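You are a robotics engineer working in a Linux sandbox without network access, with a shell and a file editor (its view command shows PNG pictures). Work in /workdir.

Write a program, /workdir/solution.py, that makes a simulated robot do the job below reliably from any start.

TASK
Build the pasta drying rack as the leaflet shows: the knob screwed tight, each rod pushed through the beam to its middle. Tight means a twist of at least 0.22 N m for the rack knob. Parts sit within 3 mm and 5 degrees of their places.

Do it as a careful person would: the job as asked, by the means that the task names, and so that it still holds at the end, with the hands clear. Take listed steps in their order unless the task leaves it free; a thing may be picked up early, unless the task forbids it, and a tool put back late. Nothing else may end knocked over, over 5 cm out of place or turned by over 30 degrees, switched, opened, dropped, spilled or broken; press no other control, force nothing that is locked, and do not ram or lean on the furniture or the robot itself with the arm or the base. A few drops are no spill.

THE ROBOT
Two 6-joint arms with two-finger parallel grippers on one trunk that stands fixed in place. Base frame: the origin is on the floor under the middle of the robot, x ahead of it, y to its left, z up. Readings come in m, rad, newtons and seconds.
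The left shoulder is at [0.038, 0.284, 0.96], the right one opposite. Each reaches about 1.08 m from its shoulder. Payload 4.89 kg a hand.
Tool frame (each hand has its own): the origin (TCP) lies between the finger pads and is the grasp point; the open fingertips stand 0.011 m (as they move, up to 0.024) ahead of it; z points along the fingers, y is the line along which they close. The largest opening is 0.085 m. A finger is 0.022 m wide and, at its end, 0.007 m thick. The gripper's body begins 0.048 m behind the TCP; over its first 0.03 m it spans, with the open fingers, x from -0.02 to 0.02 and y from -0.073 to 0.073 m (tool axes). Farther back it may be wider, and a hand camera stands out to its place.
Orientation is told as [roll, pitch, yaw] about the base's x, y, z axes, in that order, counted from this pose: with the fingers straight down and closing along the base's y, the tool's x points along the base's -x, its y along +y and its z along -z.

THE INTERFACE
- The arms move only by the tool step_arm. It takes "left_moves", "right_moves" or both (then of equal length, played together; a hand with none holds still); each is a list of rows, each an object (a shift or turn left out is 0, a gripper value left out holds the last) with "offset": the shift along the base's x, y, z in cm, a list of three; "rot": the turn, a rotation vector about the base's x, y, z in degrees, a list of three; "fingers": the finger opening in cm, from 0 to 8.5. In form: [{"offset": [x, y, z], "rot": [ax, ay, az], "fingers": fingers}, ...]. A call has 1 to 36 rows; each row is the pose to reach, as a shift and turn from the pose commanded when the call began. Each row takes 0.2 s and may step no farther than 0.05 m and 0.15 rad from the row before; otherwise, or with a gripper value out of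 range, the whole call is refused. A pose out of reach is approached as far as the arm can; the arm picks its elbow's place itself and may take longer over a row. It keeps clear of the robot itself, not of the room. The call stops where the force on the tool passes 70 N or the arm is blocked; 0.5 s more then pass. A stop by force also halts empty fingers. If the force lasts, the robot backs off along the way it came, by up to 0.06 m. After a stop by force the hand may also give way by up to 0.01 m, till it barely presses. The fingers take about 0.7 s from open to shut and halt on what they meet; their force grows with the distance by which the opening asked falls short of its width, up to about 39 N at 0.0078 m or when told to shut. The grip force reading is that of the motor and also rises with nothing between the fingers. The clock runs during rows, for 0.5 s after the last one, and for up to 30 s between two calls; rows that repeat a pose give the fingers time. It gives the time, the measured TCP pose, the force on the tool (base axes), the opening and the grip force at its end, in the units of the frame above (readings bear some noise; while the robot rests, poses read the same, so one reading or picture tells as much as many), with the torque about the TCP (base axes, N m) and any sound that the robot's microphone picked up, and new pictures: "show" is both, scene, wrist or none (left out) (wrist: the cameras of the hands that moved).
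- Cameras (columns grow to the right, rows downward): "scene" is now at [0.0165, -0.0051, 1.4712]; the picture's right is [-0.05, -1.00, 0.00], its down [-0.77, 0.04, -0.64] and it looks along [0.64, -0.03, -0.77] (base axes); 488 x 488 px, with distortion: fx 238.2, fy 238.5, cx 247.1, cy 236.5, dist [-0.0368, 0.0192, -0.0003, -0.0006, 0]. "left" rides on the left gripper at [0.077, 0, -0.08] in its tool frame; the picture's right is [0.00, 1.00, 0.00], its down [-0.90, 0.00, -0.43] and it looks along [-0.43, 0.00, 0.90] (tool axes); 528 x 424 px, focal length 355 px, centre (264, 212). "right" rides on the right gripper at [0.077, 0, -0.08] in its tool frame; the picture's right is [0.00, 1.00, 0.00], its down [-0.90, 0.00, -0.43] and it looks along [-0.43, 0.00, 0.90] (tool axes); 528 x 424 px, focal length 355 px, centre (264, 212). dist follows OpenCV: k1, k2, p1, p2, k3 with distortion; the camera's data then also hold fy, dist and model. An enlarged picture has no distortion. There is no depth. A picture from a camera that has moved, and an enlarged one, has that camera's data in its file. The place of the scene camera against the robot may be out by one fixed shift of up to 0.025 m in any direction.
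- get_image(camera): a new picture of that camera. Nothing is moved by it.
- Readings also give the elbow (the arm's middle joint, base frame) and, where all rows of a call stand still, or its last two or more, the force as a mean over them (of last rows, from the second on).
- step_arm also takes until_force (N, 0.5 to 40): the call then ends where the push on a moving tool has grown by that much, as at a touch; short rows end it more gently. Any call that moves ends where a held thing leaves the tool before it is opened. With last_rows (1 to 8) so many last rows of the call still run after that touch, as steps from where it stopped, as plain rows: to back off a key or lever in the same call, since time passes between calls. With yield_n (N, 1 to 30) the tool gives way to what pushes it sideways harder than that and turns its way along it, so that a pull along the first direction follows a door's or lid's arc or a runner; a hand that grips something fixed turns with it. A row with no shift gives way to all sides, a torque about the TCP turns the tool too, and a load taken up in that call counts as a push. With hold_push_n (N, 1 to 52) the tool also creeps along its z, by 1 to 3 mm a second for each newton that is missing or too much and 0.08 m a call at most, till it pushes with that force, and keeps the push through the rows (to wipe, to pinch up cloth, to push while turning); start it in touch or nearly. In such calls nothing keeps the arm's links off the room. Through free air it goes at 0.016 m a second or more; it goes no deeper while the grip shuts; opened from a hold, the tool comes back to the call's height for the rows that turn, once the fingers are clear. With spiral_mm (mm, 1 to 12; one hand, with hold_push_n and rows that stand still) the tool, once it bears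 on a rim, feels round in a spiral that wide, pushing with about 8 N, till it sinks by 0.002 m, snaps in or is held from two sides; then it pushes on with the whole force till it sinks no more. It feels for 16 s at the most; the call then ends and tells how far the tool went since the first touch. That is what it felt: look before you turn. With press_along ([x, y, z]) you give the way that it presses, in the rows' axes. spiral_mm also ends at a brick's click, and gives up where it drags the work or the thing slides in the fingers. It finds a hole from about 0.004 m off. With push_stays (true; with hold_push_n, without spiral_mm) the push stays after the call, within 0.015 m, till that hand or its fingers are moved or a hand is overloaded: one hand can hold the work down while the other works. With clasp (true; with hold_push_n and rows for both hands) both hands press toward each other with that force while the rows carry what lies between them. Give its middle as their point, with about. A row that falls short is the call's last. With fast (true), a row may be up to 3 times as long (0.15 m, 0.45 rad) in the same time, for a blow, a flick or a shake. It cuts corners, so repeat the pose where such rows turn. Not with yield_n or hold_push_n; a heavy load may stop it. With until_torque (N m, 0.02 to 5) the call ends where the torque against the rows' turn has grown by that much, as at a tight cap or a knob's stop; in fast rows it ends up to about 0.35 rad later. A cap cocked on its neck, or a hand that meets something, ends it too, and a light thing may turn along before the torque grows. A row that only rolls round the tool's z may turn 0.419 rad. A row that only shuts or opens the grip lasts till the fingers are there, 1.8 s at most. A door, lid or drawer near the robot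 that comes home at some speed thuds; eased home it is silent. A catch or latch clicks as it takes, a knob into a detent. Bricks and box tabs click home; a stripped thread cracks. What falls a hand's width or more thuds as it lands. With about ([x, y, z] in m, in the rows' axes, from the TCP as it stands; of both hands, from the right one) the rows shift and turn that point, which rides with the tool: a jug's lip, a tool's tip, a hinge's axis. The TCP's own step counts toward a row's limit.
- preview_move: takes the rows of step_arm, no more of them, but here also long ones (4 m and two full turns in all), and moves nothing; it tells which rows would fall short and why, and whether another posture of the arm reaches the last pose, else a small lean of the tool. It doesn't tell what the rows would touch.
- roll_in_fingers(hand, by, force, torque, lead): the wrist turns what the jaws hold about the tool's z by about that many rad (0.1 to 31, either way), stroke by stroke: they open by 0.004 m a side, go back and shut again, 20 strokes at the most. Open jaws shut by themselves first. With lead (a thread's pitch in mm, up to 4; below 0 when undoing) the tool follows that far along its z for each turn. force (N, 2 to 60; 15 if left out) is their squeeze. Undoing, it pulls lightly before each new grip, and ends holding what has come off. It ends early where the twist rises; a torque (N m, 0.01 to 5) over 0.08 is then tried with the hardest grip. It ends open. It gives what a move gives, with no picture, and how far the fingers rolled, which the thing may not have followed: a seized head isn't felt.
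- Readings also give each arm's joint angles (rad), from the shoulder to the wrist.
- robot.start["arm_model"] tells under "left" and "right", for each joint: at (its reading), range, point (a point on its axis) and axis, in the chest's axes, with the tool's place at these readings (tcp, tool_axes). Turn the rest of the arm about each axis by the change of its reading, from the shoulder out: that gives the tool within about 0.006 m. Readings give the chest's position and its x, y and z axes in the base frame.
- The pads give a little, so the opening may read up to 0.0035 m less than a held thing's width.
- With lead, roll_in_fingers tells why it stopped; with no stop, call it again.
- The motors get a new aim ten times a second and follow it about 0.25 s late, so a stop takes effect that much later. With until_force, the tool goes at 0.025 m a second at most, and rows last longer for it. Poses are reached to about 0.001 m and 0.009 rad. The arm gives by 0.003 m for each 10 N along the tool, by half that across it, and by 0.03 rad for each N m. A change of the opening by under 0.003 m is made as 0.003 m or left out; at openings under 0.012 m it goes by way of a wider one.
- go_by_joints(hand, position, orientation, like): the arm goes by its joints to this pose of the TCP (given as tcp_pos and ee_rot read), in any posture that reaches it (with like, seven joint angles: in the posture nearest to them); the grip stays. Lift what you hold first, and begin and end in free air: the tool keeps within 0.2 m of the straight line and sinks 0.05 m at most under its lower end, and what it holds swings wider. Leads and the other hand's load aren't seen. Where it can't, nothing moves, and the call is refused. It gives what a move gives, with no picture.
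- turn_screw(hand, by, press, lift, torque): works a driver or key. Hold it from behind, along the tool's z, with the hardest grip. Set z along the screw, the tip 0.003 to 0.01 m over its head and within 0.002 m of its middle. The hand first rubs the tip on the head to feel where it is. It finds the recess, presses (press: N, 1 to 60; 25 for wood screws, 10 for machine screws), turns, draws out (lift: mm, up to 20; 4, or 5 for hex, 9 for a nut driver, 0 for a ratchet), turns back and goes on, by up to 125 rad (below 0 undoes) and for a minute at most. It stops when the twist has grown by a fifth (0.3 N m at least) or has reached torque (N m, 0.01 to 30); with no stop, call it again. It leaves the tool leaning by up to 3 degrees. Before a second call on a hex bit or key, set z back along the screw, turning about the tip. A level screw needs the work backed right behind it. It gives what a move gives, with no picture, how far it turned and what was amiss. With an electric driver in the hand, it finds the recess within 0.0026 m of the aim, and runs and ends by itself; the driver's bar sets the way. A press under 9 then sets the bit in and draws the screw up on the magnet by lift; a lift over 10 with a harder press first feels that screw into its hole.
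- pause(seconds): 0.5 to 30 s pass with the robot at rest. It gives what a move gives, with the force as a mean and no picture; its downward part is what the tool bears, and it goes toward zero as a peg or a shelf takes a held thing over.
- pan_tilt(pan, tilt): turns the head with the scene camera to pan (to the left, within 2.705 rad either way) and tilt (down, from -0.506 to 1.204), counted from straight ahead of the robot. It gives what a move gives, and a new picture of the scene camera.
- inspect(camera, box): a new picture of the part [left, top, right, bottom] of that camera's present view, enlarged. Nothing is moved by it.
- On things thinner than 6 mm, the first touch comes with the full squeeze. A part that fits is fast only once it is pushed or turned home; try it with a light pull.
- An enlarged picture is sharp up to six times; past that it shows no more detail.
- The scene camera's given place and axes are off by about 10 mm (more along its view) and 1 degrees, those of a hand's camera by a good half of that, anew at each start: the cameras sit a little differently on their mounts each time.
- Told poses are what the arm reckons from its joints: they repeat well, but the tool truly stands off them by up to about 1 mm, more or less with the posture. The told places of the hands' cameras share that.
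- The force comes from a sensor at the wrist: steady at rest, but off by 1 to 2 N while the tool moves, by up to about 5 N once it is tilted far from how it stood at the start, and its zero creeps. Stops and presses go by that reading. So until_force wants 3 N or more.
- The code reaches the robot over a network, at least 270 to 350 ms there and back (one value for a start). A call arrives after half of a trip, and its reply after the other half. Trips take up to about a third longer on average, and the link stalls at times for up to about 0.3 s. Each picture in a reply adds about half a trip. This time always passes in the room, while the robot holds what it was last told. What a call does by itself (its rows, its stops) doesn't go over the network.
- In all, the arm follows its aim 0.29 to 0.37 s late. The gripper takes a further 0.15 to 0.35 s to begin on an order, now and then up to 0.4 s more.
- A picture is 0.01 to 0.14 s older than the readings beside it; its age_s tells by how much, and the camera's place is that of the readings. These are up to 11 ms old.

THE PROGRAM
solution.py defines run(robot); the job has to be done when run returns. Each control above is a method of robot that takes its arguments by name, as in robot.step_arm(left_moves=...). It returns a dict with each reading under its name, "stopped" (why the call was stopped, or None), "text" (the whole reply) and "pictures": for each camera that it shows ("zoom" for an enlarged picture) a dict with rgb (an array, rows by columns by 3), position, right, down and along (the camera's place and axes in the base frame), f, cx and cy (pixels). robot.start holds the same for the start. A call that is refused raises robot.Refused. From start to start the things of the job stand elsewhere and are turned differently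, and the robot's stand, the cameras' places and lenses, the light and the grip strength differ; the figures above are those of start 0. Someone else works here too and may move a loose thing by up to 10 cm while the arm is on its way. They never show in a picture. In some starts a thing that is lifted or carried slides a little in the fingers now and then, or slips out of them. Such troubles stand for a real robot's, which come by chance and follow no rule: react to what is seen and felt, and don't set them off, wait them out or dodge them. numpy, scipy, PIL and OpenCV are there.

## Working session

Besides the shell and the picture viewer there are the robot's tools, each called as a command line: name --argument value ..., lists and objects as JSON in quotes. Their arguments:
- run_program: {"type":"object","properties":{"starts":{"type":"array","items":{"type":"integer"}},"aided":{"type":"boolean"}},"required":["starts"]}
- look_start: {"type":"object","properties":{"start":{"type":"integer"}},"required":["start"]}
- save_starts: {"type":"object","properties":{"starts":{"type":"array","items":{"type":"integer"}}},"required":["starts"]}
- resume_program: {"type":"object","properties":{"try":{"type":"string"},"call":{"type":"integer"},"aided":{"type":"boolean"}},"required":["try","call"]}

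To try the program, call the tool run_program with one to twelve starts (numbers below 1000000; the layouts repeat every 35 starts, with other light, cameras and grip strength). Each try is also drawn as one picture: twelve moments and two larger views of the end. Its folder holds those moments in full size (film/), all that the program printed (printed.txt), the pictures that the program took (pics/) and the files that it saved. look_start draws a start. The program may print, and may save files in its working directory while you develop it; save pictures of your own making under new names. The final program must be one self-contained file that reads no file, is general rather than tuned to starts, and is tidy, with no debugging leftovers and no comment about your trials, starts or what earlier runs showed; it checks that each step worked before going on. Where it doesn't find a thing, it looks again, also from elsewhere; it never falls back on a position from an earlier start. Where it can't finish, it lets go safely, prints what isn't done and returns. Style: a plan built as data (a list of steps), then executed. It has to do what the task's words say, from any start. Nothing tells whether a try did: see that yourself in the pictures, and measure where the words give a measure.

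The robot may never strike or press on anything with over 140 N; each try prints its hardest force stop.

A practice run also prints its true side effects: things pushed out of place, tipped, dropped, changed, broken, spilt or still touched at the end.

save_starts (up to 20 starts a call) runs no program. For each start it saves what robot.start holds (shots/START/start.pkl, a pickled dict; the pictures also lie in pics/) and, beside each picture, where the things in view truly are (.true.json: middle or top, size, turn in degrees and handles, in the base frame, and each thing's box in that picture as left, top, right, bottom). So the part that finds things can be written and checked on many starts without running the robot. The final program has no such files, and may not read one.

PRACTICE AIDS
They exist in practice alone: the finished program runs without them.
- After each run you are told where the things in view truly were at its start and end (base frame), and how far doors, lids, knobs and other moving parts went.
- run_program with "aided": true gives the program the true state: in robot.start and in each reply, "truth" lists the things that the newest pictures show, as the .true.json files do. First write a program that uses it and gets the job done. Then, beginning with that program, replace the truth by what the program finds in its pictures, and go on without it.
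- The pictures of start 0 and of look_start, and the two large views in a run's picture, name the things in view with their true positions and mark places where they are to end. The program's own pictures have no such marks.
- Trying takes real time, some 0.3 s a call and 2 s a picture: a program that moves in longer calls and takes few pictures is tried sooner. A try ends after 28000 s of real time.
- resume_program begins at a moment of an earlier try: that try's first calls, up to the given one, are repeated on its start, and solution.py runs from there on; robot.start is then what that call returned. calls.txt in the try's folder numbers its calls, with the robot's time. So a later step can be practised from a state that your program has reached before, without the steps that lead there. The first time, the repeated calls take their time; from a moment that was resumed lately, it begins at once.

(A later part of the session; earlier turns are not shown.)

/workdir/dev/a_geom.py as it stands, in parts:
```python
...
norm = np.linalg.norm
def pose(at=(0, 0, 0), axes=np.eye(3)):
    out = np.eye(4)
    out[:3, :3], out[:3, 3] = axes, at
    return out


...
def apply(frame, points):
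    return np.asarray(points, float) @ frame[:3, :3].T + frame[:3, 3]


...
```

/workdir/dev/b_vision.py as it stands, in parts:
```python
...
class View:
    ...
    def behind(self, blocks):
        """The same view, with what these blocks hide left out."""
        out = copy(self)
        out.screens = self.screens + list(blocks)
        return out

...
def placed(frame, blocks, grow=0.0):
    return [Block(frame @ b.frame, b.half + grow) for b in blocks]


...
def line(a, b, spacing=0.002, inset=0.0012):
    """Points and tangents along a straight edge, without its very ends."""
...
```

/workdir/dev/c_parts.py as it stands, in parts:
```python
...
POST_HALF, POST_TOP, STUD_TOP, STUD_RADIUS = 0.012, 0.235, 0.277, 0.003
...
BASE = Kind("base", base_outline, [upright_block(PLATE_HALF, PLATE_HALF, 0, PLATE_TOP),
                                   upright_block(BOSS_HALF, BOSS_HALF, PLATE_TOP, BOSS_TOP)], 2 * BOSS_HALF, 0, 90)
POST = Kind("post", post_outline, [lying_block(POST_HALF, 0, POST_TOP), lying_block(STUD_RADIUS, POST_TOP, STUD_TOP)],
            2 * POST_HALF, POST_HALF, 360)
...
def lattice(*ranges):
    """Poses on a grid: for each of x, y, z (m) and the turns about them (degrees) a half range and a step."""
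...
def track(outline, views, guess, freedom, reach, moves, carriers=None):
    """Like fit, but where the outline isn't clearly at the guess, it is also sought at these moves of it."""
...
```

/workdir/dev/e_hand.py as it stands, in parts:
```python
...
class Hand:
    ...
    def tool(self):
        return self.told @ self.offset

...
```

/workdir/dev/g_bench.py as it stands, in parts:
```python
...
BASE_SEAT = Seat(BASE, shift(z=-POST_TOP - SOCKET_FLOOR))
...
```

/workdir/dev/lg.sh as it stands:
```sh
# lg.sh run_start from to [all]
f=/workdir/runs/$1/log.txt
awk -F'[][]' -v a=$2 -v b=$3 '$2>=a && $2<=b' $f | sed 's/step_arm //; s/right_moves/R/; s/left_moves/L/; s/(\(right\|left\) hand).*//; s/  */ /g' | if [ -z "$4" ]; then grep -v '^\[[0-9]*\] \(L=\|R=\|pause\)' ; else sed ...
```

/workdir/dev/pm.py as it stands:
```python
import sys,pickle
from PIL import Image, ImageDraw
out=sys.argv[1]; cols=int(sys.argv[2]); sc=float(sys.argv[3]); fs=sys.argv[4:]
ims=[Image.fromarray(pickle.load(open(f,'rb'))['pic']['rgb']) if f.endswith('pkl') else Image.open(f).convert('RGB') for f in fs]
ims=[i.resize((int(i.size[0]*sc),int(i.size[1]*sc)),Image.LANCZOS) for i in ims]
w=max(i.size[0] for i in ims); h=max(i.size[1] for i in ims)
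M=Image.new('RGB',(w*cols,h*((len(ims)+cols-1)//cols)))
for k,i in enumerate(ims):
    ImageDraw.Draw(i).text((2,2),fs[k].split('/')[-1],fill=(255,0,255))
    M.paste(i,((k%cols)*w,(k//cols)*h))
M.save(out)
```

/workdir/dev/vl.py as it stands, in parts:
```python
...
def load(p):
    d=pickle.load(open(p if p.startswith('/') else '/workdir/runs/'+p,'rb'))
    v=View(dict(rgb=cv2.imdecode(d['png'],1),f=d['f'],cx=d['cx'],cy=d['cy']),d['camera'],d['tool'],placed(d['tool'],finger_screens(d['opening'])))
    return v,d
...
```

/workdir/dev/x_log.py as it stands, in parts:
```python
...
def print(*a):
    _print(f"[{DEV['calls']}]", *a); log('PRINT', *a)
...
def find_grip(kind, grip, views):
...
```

View /workdir/pics/m.png

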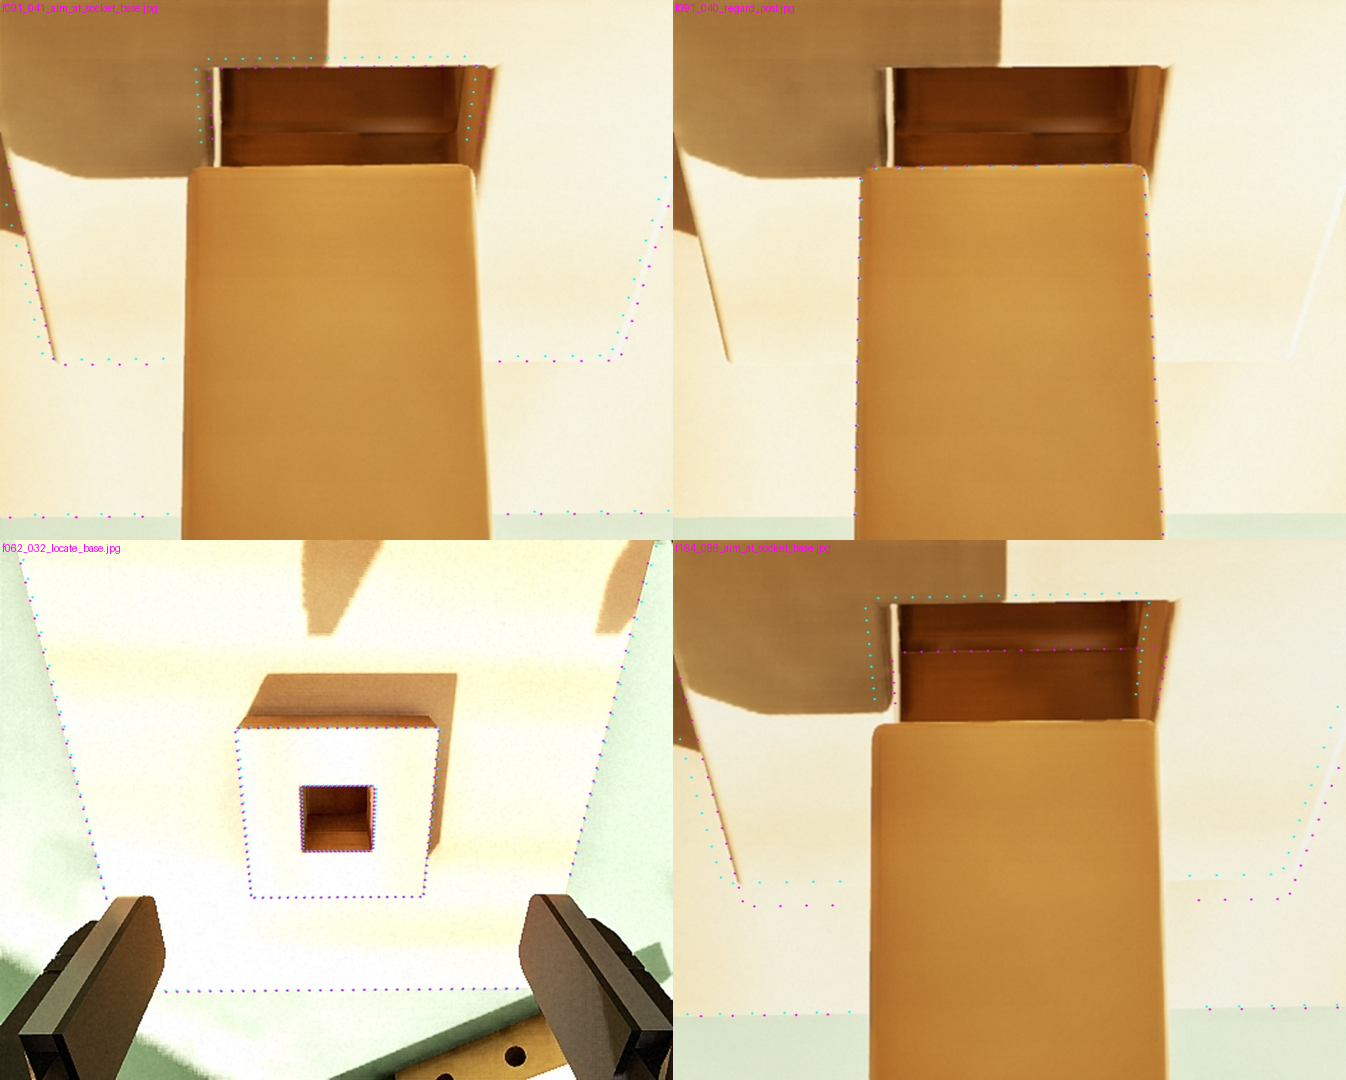

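```bash
cd /workdir && grep "TRUE pasta" runs/024_start50/log.txt; W=190 sh dev/lg.sh 024_start50 171 186 all | head -40; for s in 45 46 48 49 51 52 53 54 39 40; do echo "== $s"; awk '/STEP stand the post/{f=1} /STEP lay the beam/{f=0} f' runs/024_start$s/log.txt | grep -E "until_force=(5|12)|aim_at" | sed 's/  */ /g; s/M \[.*\] o/o/' | cut -c1-170; done
```

```text
[1] TRUE pasta rack base [0.867, -0.024, 0.758] 85.0 0
[54] TRUE pasta rack base [0.867, -0.024, 0.817] 85.0 0
[56] TRUE pasta rack base [0.761, 0.06, 0.808] 135.0 0
[58] TRUE pasta rack base [0.76, 0.059, 0.769] 136.0 2
[59] TRUE pasta rack base [0.76, 0.059, 0.758] 135.0 0
[126] TRUE pasta rack base [0.759, 0.061, 0.758] 135.0 0
[171] fit f171_090_regard_post S 1.00 W 1.00 138 moved mm [-0.1 -0. 0.2] deg [0. 0.2 0. ]
[171] fit f171_091_aim_at_socket_base S 0.70 W 0.65 225 moved mm [-4. 0.2 -0.5] deg [-0.1 -1.5 0.1] at [0.7588 0.0602 0.7394] -45.0
[172] L=4 t 396.1 at [0.7453 0.075 0.8742] F [-0.3 2.2 0.2] o 0.024 28.9 
[172] TRUE rack post [0.757, 0.063, 0.919] -135.0 0
[173] L=13 until_force=5 t 397.9 at [0.7452 0.075 0.8697] F [0.2 2.3 2. ] o 0.024 28.9 stopped in row 4 
[173] TRUE rack post [0.757, 0.063, 0.915] -135.0 0
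[174] L=3 t 399.5 at [0.7452 0.0754 0.8825] F [-0.2 2.2 -0.1] o 0.024 29.2 
[174] TRUE rack post [0.757, 0.063, 0.927] -135.0 0
[175] L=4 t 401.3 at [0.7453 0.0754 0.8825] F [-0.1 2.3 -0.4] o 0.024 28.8 
[177] fit f177_093_regard_post S 0.99 W 0.98 138 moved mm [ 0. 0. -0.1] deg [ 0. 0. -0.]
[177] fit f177_094_aim_at_socket_base S 0.69 W 0.55 218 moved mm [ 0.6 -0.6 -0.4] deg [ 0.1 -0.1 0.3] at [0.7587 0.0594 0.7391] -44.6
[178] L=4 t 404.6 at [0.746 0.0735 0.8734] F [0. 2.1 0.5] o 0.024 29.4 
[178] TRUE rack post [0.758, 0.062, 0.918] -135.0 0
[179] L=4 t 406.4 at [0.7461 0.0734 0.8731] F [-0.3 2.5 0.5] o 0.024 29.1 
[180] L=4 t 408.2 at [0.7462 0.0741 0.8734] F [-0.3 2. -0.1] o 0.024 29.0 
[181] L=4 t 410.0 at [0.7462 0.074 0.8734] F [-0.5 2.5 0.1] o 0.024 28.9 
[182] L=13 until_force=5 t 413.6 at [0.7464 0.0733 0.8394] F [-0.1 2. 2.1] o 0.024 28.7 stopped in row 13 
[182] TRUE rack post [0.758, 0.062, 0.885] -135.0 0
[182] let go post mm [-0.9 -0.2 -1.7] deg [-0.2 -0.1 -0. ]
[183] L=1 t 415.4 at [0.7464 0.0732 0.8394] F [-0.6 2.3 1.1] o 0.0531 0.1 
[183] TRUE rack post [0.759, 0.061, 0.884] -135.0 0
[184] L=3 t 417.1 at [0.7128 0.1073 0.8755] F [-0.3 2.5 0.4] o 0.0531 0.1 
[184] STEP lay the beam on the post t 417.1
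[184] take beam left cost 0.0 opening 0.045 spin mm [0. 0. 0.] deg [ 0. 0. 180.] goal False
[185] L=22 t 422.6 at [0.8757 0.2205 0.8512] F [0.2 0.4 0.3] o 0.0851 0.1 
[186] fit f186_095_locate_beam S 0.96 W 0.87 180 moved mm [-0.7 -0.5 2.2] deg [0. 0. 0.1] at [0.8768 0.2185 0.7409] 166.7
== 45
[95] fit f095_030_aim_at_socket_base S 0.90 W 0.70 252 moved mm [-0.3 -0.1 -0.3] deg [-0. 0. -0.1] at [0.8203 0.15 0.7385] -44.9
[100] step_arm left_moves=13 until_force=5 t 214.5 at [0.8097 0.1609 0.8437] F [ 3.5 -1.2 -4.6] o 0.024 25.7 stopped in row 11 (left hand): the force on the tool changed 
[101] step_arm left_moves=8 until_force=12 t 217.4 at [0.8098 0.1608 0.8377] F [ 3. -2. -0.2] o 0.024 25.9 stopped in row 8 (left hand): the force on the tool changed by 
== 46
[96] fit f096_036_aim_at_socket_base S 0.90 W 0.57 236 moved mm [ 0.7 0.7 -0.1] deg [ 0. 0.1 -0. ] at [0.7599 0.0607 0.7395] -44.9
[98] step_arm left_moves=13 until_force=5 t 223.2 at [0.7487 0.073 0.8391] F [ 1.1 -0.1 -0.6] o 0.024 37.3 stopped in row 13 (left hand): the force on the tool changed by
== 48
[89] fit f089_045_aim_at_socket_base S 0.95 W 0.84 247 moved mm [0.9 1.9 1. ] deg [ 0. -0. -0.] at [0.7763 0.0607 0.7391] -44.7
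[94] step_arm left_moves=13 until_force=5 t 226.9 at [0.7622 0.0734 0.8528] F [-0.6 -3.2 -1.4] o 0.024 26.6 stopped in row 11 (left hand): the force on the tool changed b
[95] step_arm left_moves=9 until_force=12 t 229.3 at [0.7623 0.0729 0.8484] F [ 0.8 -3.4 1.1] o 0.024 27.3 stopped in row 8 (left hand): the force on the tool changed by 
[99] fit f099_048_aim_at_socket_base S 0.90 W 0.81 255 moved mm [-1.8 0.6 -0. ] deg [-0.1 -0. 0.1] at [0.7755 0.0624 0.7391] -44.7
[104] step_arm left_moves=13 until_force=5 t 245.2 at [0.7606 0.0751 0.8528] F [-0.8 -2.4 -0.1] o 0.024 26.7 stopped in row 11 (left hand): the force on the tool changed 
[105] step_arm left_moves=9 until_force=12 t 247.6 at [0.7611 0.0749 0.8465] F [ 0.8 -3.6 0.9] o 0.024 27.0 stopped in row 8 (left hand): the force on the tool changed by
[109] fit f109_061_aim_at_socket_base S 0.89 W 0.80 254 moved mm [-1.9 -0.2 -0.1] deg [ 0. -0. 0.1] at [0.7739 0.0636 0.739 ] -44.6
[114] step_arm left_moves=13 until_force=5 t 268.7 at [0.76 0.0753 0.8436] F [-0.5 -2.5 1.5] o 0.024 26.0 stopped in row 13 (left hand): the force on the tool changed by 
== 49
[84] fit f084_025_aim_at_socket_base S 0.90 W 0.70 254 moved mm [-0.2 0.2 -0.1] deg [0. 0. 0.] at [0.7606 0.0604 0.7393] -45.1
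[89] step_arm left_moves=13 until_force=5 t 191.7 at [0.7521 0.0696 0.8385] F [2.3 0. 1.2] o 0.0239 29.9 stopped in row 13 (left hand): the force on the tool changed by a
== 51
[98] fit f098_030_aim_at_socket_base S 0.92 W 0.74 247 moved mm [-0.3 -0.3 0. ] deg [ 0.1 -0.1 0. ] at [0.8198 0.1506 0.7394] -44.9
[100] step_arm left_moves=13 until_force=5 t 229.4 at [0.8112 0.159 0.8378] F [1.6 0.2 1.4] o 0.024 33.9 stopped in row 13 (left hand): the force on the tool changed by a
== 52
[85] fit f085_025_aim_at_socket_base S 0.82 W 0.43 219 moved mm [-0.5 -0.1 -0.1] deg [-0.1 -0. -0. ] at [0.7602 0.0597 0.739 ] -45.2
[90] step_arm left_moves=13 until_force=5 t 197.2 at [0.7505 0.0712 0.8376] F [-0.7 -0.3 1.9] o 0.024 26.7 stopped in row 13 (left hand): the force on the tool changed by
== 53
[147] fit f147_037_aim_at_socket_base S 0.87 W 0.47 244 moved mm [ 0.1 -0.1 0.6] deg [0.1 0. 0. ] at [0.8037 0.106 0.7391] -54.7
[150] step_arm left_moves=13 until_force=5 t 363.5 at [0.7978 0.1153 0.8377] F [ 0.8 -2.2 -0.7] o 0.0239 39.6 stopped in row 13 (left hand): the force on the tool changed
== 54
[89] fit f089_022_aim_at_socket_base S 0.87 W 0.55 215 moved mm [-1. 0.5 0.7] deg [-0.2 -0.3 -0.2] at [0.7601 0.0581 0.7402] -43.9
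[91] step_arm left_moves=13 until_force=5 t 223.7 at [0.7512 0.0688 0.839 ] F [-1.1 0.5 -0.7] o 0.024 44.5 stopped in row 13 (left hand): the force on the tool changed by
== 39
[129] fit f129_036_aim_at_socket_base S 0.86 W 0.46 246 moved mm [ 0.6 -1. -0.7] deg [ 0.1 -0.1 -0. ] at [0.7599 0.0591 0.7393] -44.5
[134] step_arm left_moves=13 until_force=5 t 310.8 at [0.7503 0.0699 0.8398] F [ 0.5 -2.9 0.2] o 0.0239 34.9 stopped in row 13 (left hand): the force on the tool changed 
== 40
[89] fit f089_025_aim_at_socket_base S 0.89 W 0.73 223 moved mm [0.8 2.2 0.3] deg [-0. -0.1 -0. ] at [0.7625 0.0605 0.739 ] -44.8
[94] step_arm left_moves=13 until_force=5 t 218.4 at [0.7504 0.0706 0.8388] F [-0.3 -0.4 1.1] o 0.0241 26.4 stopped in row 13 (left hand): the force on the tool changed b
```

```bash
cd /workdir && grep "let go post" runs/02[0-4]_*/log.txt | cut -c1-120; cat > dev/t_p1.py <<'E'
from vl import *
import re
rows=[]
for f in sorted(glob.glob('/workdir/runs/02[04]_*/f*aim_at_socket*'))+sorted(glob.glob('/workdir/runs/01[5-9]_*/f*aim_at_socket*')):
    run=f.split('/')[-2]; n=int(f.split('/')[-1][1:4])
    try: (v0,d0),(v1,d1)=load(f'{run}/v{n-1:03d}.pkl'),load(f'{run}/v{n:03d}.pkl')
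    except Exception as e: continue
    tr={t['name']:t for t in (d0['truth'] or [])+(d1['truth'] or [])}
    if 'rack post' not in tr or 'pasta rack base' not in tr: continue
    g=find_grip(POST,d1['grip'],[v0,v1]); P=v1.tool@g.pose@d1['grip']
    mid=apply(P,STUD_TOP/2*X)
    R=d1['rack']
    b=track(BASE.outline,[v.behind(placed(P,POST.blocks,0.001)) for v in (v0,v1)],R@BASE_SEAT.pose,(0.003, 0.003, 0.002, 0.2, 0.2, 1), 0.003, lattice((0.012, 0.002), (0.012, 0.002)))
    ep=R[:3,:3].T@(mid-tr['rack post']['centre'])*1000; eb=R[:3,:3].T@(apply(b.pose,0.018*Z)-tr['pasta rack base']['centre'])*1000
    print(run,n,'post',ep.round(1),'base',eb.round(1),'diff',(ep-eb).round(1),'tilt %.1f'%np.degrees(np.arccos(P[2,0])),tr['rack post']['tilt'],'bright %d'%v1.rgb.mean())
    rows.append(np.r_[ep,eb,ep-eb])
print(np.median(rows,0),np.std(rows,0))
E
cd dev; export OMP_NUM_THREADS=1 OPENBLAS_NUM_THREADS=1; python t_p1.py
```

```text
runs/020_start1/log.txt:[136] let go post mm [ 0.7 -0.  -0.6] deg [ 0.2 -0.4 -0.2]
runs/020_start11/log.txt:[86] let go post mm [ 0.5  0.2 -0.7] deg [-0.2  0.  -0.2]
runs/020_start16/log.txt:[100] let go post mm [ 0.4 -0.3 -0.3] deg [-0.  0. -0.]
runs/020_start4/log.txt:[119] let go post mm [ 0.  -0.5 -0.4] deg [ 0.  -0.2  0. ]
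runs/020_start5/log.txt:[103] let go post mm [ 0.5 -0.2 -0.9] deg [-0.1  0.1 -0.4]
runs/020_start6/log.txt:[93] let go post mm [ 0.8  0.1 -1. ] deg [ 0.3 -0.1 -0.1]
runs/020_start8/log.txt:[111] let go post mm [ 0.4  0.1 -1.4] deg [ 0.2  0.  -0.2]
runs/020_start9/log.txt:[85] let go post mm [0.1 0.3 0. ] deg [-0.3  0.  -0.2]
runs/021_start0/log.txt:[112] let go post mm [ 0.3  0.3 -0.6] deg [-0.1 -0.3 -0.1]
runs/021_start1/log.txt:[135] let go post mm [ 0.3 -0.2  0.9] deg [-0.1  0.  -0.2]
runs/021_start12/log.txt:[95] let go post mm [ 0.7  0.2 -1.1] deg [-0.  -0.3 -0.2]
runs/021_start13/log.txt:[93] let go post mm [ 0.5 -0.  -0.2] deg [ 0.2  0.1 -0.3]
runs/021_start16/log.txt:[101] let go post mm [ 0.7 -0.3 -0.5] deg [-0.   0.2 -0.1]
runs/021_start2/log.txt:[108] let go post mm [ 0.7 -0.  -0.8] deg [-0.1 -0.2 -0. ]
runs/021_start3/log.txt:[93] let go post mm [ 0.9  0.3 -0.7] deg [ 0.2 -0.4 -0.2]
runs/021_start5/log.txt:[111] let go post mm [ 0.4  0.  -1. ] deg [-0.  -0.2 -0.5]
runs/021_start6/log.txt:[95] let go post mm [ 0.2  0.3 -0.5] deg [-0.3  0.1 -0.2]
runs/021_start8/log.txt:[109] let go post mm [ 0.5 -0.2 -0.8] deg [ 0.2 -0.1 -0.2]
runs/021_start9/log.txt:[87] let go post mm [ 0.2 -0.4 -0.5] deg [-0.2  0.2 -0.2]
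runs/024_start39/log.txt:[134] let go post mm [ 0.3  0.  -0.4] deg [ 0.1 -0.1  0.1]
runs/024_start40/log.txt:[94] let go post mm [ 0.6 -0.2 -0.6] deg [ 0.  -0.3 -0. ]
runs/024_start45/log.txt:[101] let go post mm [ 0.4 -0.2 -1.3] deg [-0.2 -0.1 -0. ]
runs/024_start46/log.txt:[98] let go post mm [ 0.5  0.3 -0.7] deg [-0.3 -0.3 -0.3]
runs/024_start48/log.txt:[114] let go post mm [-0.1 -0.3 -1.7] deg [0.1 0.1 0. ]
runs/024_start49/log.txt:[89] let go post mm [ 0.7  0.  -1. ] deg [-0.   0.  -0.1]
runs/024_start50/log.txt:[182] let go post mm [-0.9 -0.2 -1.7] deg [-0.2 -0.1 -0. ]
runs/024_start51/log.txt:[100] let go post mm [ 0.8 -0.3 -0.8] deg [-0.1 -0.1  0.2]
runs/024_start52/log.txt:[90] let go post mm [ 0.7 -0.1 -0.6] deg [-0.1 -0.4 -0.2]
runs/024_start53/log.txt:[150] let go post mm [ 0.5 -0.1 -0.8] deg [-0.3  0.2  0. ]
runs/024_start54/log.txt:[91] let go post mm [ 0.3 -0.1 -0.8] deg [ 0.2  0.2 -0.2]
020_start1 133 post [ 1.7 -1.4 -0.6] base [ 0.9 -1.4 -1. ] diff [0.9 0.  0.4] tilt 0.3 0 bright 120
020_start11 81 post [1.4 1.2 0.1] base [ 0.   1.2 -0.1] diff [1.3 0.  0.2] tilt 0.3 0 bright 144
020_start16 98 post [ 3.1 -0.6 -0.1] base [ 1.1 -0.1 -0.7] diff [ 2.  -0.4  0.7] tilt 0.7 0 bright 95
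020_start4 114 post [ 1.9 -0.7 -0.4] base [ 0.6 -0.6 -0.9] diff [ 1.2 -0.1  0.5] tilt 0.2 0 bright 147
020_start5 90 post [ 2.1 -2.7 -1.8] base [-1.4 -1.8 -2.1] diff [ 3.5 -0.8  0.3] tilt 1.0 0 bright 137
020_start5 99 post [ 2.5 -1.7 -1.3] base [-1.  -2.1 -2.1] diff [3.5 0.4 0.8] tilt 0.5 1 bright 127
020_start6 91 post [ 2.3 -0.7 -1.1] base [ 0.7 -0.8 -1.3] diff [1.7 0.  0.2] tilt 0.6 0 bright 112
020_start8 106 post [ 0.8  1.  -0.1] base [-1.1  1.6 -0.8] diff [ 2.  -0.5  0.6] tilt 0.5 0 bright 108
020_start9 82 post [ 2.2  0.7 -0.9] base [ 0.5  0.8 -1.2] diff [ 1.8 -0.1  0.4] tilt 0.8 1 bright 125
024_start39 129 post [ 1.1 -0.9 -0.9] base [ 0.5 -0.7 -0.7] diff [ 0.7 -0.2 -0.3] tilt 0.5 0 bright 143
024_start40 89 post [ 2.9  1.5 -0.5] base [ 0.7  1.4 -1. ] diff [2.2 0.1 0.5] tilt 0.2 0 bright 118
024_start45 95 post [ 4.1  0.1 -0.9] base [ 0.9 -0.4 -1.5] diff [3.1 0.6 0.5] tilt 0.3 1 bright 119
024_start46 96 post [ 3.8 -0.3 -0.6] base [ 0.8 -1.  -0.5] diff [ 2.9  0.7 -0.1] tilt 1.0 0 bright 101
024_start48 89 post [ 6.2  0.6 -1.4] base [ 0.4  1.4 -0.9] diff [ 5.7 -0.9 -0.5] tilt 1.0 1 bright 84
024_start48 99 post [ 5.5  1.1 -0.7] base [ 0.8  1.3 -0.9] diff [ 4.8 -0.2  0.2] tilt 0.1 2 bright 79
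024_start48 109 post [ 6.1  0.6 -1.1] base [ 1.   1.8 -1. ] diff [ 5.1 -1.2 -0.1] tilt 0.2 1 bright 77
024_start49 84 post [ 1.2 -0.6  0.1] base [-0.6  0.  -0.7] diff [ 1.8 -0.6  0.8] tilt 0.4 0 bright 119
024_start50 91 post [ 4.1 -1.6 -1.8] base [ 0.5 -1.6 -1.1] diff [ 3.6 -0.  -0.7] tilt 0.5 0 bright 174
024_start50 100 post [ 5.2 -0.8 -1.8] base [ 1.1 -1.3 -0.8] diff [ 4.2  0.4 -1. ] tilt 0.2 1 bright 168
024_start50 106 post [ 5.6 -1.2 -1.3] base [ 0.4 -1.3 -1. ] diff [ 5.3  0.2 -0.3] tilt 0.1 1 bright 164
024_start50 115 post [ 5.3 -1.6 -1.8] base [ 0.  -1.3 -1. ] diff [ 5.2 -0.3 -0.8] tilt 0.0 1 bright 165
024_start50 122 post [ 5.8 -1.4 -1.2] base [ 0.4 -1.1 -0.9] diff [ 5.5 -0.3 -0.3] tilt 0.1 1 bright 170
024_start50 130 post [ 5.1 -1.  -2. ] base [ 1.2 -1.1 -0.9] diff [ 4.   0.  -1.1] tilt 0.3 1 bright 171
024_start50 164 post [ 3.7 -0.9 -1.4] base [ 5.  -0.9 -0.3] diff [-1.3 -0.  -1.1] tilt 0.8 1 bright 168
024_start50 171 post [ 3.5 -1.  -1.9] base [ 0.5 -0.7 -0.5] diff [ 3.  -0.3 -1.4] tilt 1.9 2 bright 175
024_start50 177 post [ 4.  -1.5 -1.3] base [ 1.  -1.3 -0.9] diff [ 3.  -0.1 -0.3] tilt 0.1 0 bright 173
024_start51 98 post [-0.5 -0.5 -0.5] base [-0.6  0.2 -0.6] diff [ 0.1 -0.7  0.2] tilt 0.2 0 bright 124
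024_start52 85 post [ 2.9 -1.  -1.1] base [ 0.3 -1.5 -1. ] diff [ 2.6  0.5 -0. ] tilt 0.4 0 bright 119
024_start53 147 post [-0.1 -0.6 -0.2] base [-1.6 -0.5 -0.9] diff [ 1.5 -0.1  0.7] tilt 0.2 0 bright 141
024_start54 89 post [ 1.6 -1.8  0.8] base [ 1.3 -2.7  0.2] diff [0.4 0.9 0.6] tilt 0.6 1 bright 123
019_start1 110 post [ 1.6 -1.6 -1. ] base [ 0.3 -1.1 -1.1] diff [ 1.2 -0.5  0.2] tilt 0.4 0 bright 122
019_start1 119 post [ 1.4 -1.3 -1.2] base [ 0.9 -1.5 -1.3] diff [0.5 0.2 0.1] tilt 0.1 0 bright 124
019_start2 100 post [ 1.8  1.6 -0.7] base [-0.7  2.1 -1.1] diff [ 2.5 -0.4  0.4] tilt 0.4 0 bright 95
019_start3 87 post [-0.6  1.3 -0.1] base [-1.8  1.  -1. ] diff [1.2 0.3 0.9] tilt 0.1 0 bright 101
019_start7 96 post [-0.4  0.3 -0.3] base [-2.1  0.2 -1. ] diff [1.6 0.1 0.6] tilt 0.2 0 bright 105
[ 2.49  -0.732 -0.946  0.472 -0.738 -0.936  2.183 -0.064  0.187] [1.946 1.079 0.654 1.204 1.22  0.431 1.695 0.457 0.596]
```

```bash
cd /workdir && cat > dev/t_p2.py <<'E'
from vl import *
import vl
def box_edges(low, high, eye, spacing=0.004, bevel=0.0):
    ends = np.array([low, high], float)
    reach = norm(eye - ends.mean(0))
    facing = np.array([ends[0] - eye, eye - ends[1]]) / reach
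    out = [np.zeros((0, 6))]
    for along, m, n in product(range(3), (0, 1), (0, 1)):
        i, j = (along + 1) % 3, (along + 2) % 3
        u, v = facing[m, i], facing[n, j]
        if max(u, v) > 0.1:
            normal = np.abs([v, u]) / np.hypot(u, v) if u * v < 0 else np.sqrt([0.5, 0.5])
            a = ends[0].copy()
            a[[i, j]] = ends[m, i], ends[n, j]
            a[[i, j]] -= bevel * (1 - normal) * (2 * m - 1, 2 * n - 1)
            b = a.copy()
            b[along] = ends[1, along]
            out.append(line(a, b, spacing))
    return np.vstack(out)
def mk(r):
    def post_outline(eye):
        body = box_edges((0, -POST_HALF, -POST_HALF), (POST_TOP, POST_HALF, POST_HALF), eye, 0.002, r)
        return body
    return post_outline
data=[]
for f in sorted(glob.glob('/workdir/runs/02[014]_*/f*aim_at_socket*'))+sorted(glob.glob('/workdir/runs/01[5-9]_*/f*aim_at_socket*')):
    run=f.split('/')[-2]; n=int(f.split('/')[-1][1:4])
    if data and data[-1][0]==run: continue
    try: (v0,d0),(v1,d1)=load(f'{run}/v{n-1:03d}.pkl'),load(f'{run}/v{n:03d}.pkl')
    except Exception as e: continue
    tr={t['name']:t for t in (d0['truth'] or [])+(d1['truth'] or [])}
    if 'rack post' not in tr or 'pasta rack base' not in tr: continue
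    R=d1['rack']
    b=track(BASE.outline,[v.behind(placed(v1.tool@d1['grip'],POST.blocks,0.001)) for v in (v0,v1)],R@BASE_SEAT.pose,(0.003, 0.003, 0.002, 0.2, 0.2, 1), 0.003, lattice((0.012, 0.002), (0.012, 0.002)))
    eb=R[:3,:3].T@(apply(b.pose,0.018*Z)-tr['pasta rack base']['centre'])*1000
    data.append((run,v0,v1,d1,tr,eb))
ref=None
for r,which in ((0,'both'),(0.001,'both'),(0.001,'zoom'),(0.001,'whole'),(0.0015,'both')):
    POST.outline=mk(r); rows=[]
    for run,v0,v1,d1,tr,eb in data:
        g=find_grip(POST,d1['grip'],dict(both=[v0,v1],zoom=[v1],whole=[v0])[which]); g=find_grip(POST,g.pose@d1['grip'],dict(both=[v0,v1],zoom=[v1],whole=[v0])[which])._replace(count=g.pose); P=v1.tool@g.pose@g.count@d1['grip']; R=d1['rack']
        ep=R[:3,:3].T@(apply(P,STUD_TOP/2*X)-tr['rack post']['centre'])*1000
        rows.append(np.r_[ep-eb,R[:3,:3].T@P[:3,3]*1000,np.degrees(R[:3,0]@P[:3,0])])
    rows=np.array(rows); ref=rows if ref is None else ref
    print(r,which,'mid err',np.mean(rows[:,:3],0),np.std(rows[:,:3],0),'foot, tilt change',np.mean(rows-ref,0)[3:]); print(rows[:,0].round(1))
E
cd dev; export OMP_NUM_THREADS=1 OPENBLAS_NUM_THREADS=1; python t_p2.py; cd ..;  python dev/pm.py pics/m.png 2 0.85 runs/024_start48/f089_*regard*  runs/024_start48/f08[46]_*regard* runs/024_start45/f095*regard*; W=190 sh dev/lg.sh 024_start48 78 94 | grep fit
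```

```text
0 both mid err [ 1.963 -0.065  0.337] [1.23  0.447 0.376] foot, tilt change [0. 0. 0. 0.]
[0.8 1.4 2.1 1.4 3.6 2.  2.1 2.  0.5 1.1 4.1 1.6 0.9 2.1 0.6 4.1 1.5 1.7 1.  0.7 2.2 3.4 3.1 5.6 1.9 3.9 0.1 2.8 1.6 0.4 1.3 2.4 1.2 1.6]
0.001 both mid err [ 1.142 -0.066  0.635] [1.212 0.449 0.368] foot, tilt change [-0.993  0.004  0.299  0.071]
[-0.   0.5  1.3  0.5  2.8  1.1  1.4  1.  -0.4  0.3  3.1  1.1 -0.   1.5 -0.2  3.2  0.5  0.8  0.1  0.1  1.3  2.4  2.2  4.6  1.4  3.3 -0.5  1.9  1.  -0.7  0.6  1.8  0.4
  0.5]
0.001 zoom mid err [-0.216 -0.039  0.691] [1.101 0.429 0.355] foot, tilt change [-0.891  0.001  0.349 -0.533]
[-2.6 -2.2 -0.  -0.1  0.4  0.1  0.6 -0.2 -1.3 -1.1  0.1 -0.2 -1.1  1.4 -1.4  0.8 -0.7 -0.2 -1.1 -1.2 -0.3  0.2  0.3  2.6 -0.4  2.4 -1.4  0.3  0.1 -1.5 -0.5  1.2  0.1
 -0.7]
0.001 whole mid err [ 0.515 -0.083 -0.058] [1.376 0.488 0.612] foot, tilt change [-0.017 -0.001 -0.399 -0.592]
[ 0.3 -2.3  0.9 -0.1  2.1 -0.1  0.  -0.3 -0.6  0.5  3.  -0.2 -0.7  0.2 -0.5  1.5 -0.4 -0.6 -1.2 -0.5  0.4  3.2  0.8  3.8  0.7  3.9 -0.1  1.3  0.5 -1.   0.7  1.3 -0.1
  0.9]
0.0015 both mid err [ 0.718 -0.068  0.777] [1.183 0.446 0.376] foot, tilt change [-1.477  0.005  0.441  0.096]
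[-0.4  0.4  0.9  0.   2.3  0.6  0.9  0.5 -0.8  0.1  2.5  0.9 -0.2  1.1 -0.5  2.7 -0.   0.4 -0.4 -0.3  0.9  1.9  1.5  4.2  0.9  2.8 -0.8  1.5  0.6 -1.2  0.1  1.6 -0.1
  0.1]
[79] fit f079_038_locate_post S 1.00 W 1.00 196 moved mm [-2. -0.4 -0.1] deg [0. 0. 0.] at [0.7106 0.2563 0.75 ] 60.0
[84] fit f084_040_regard_post S 1.00 W 1.00 86 moved mm [ 0.3 -0.1 0.3] deg [-0. -0.6 0. ]
[86] fit f086_042_regard_post S 0.94 W 0.91 95 moved mm [ 1.9 -0.3 6.9] deg [-0.1 3.9 0. ]
[89] fit f089_044_regard_post S 0.91 W 0.81 137 moved mm [-0.6 0.1 -0.5] deg [-0.1 0.8 -0.1]
[89] fit f089_045_aim_at_socket_base S 0.95 W 0.84 247 moved mm [0.9 1.9 1. ] deg [ 0. -0. -0.] at [0.7763 0.0607 0.7391] -44.7
```

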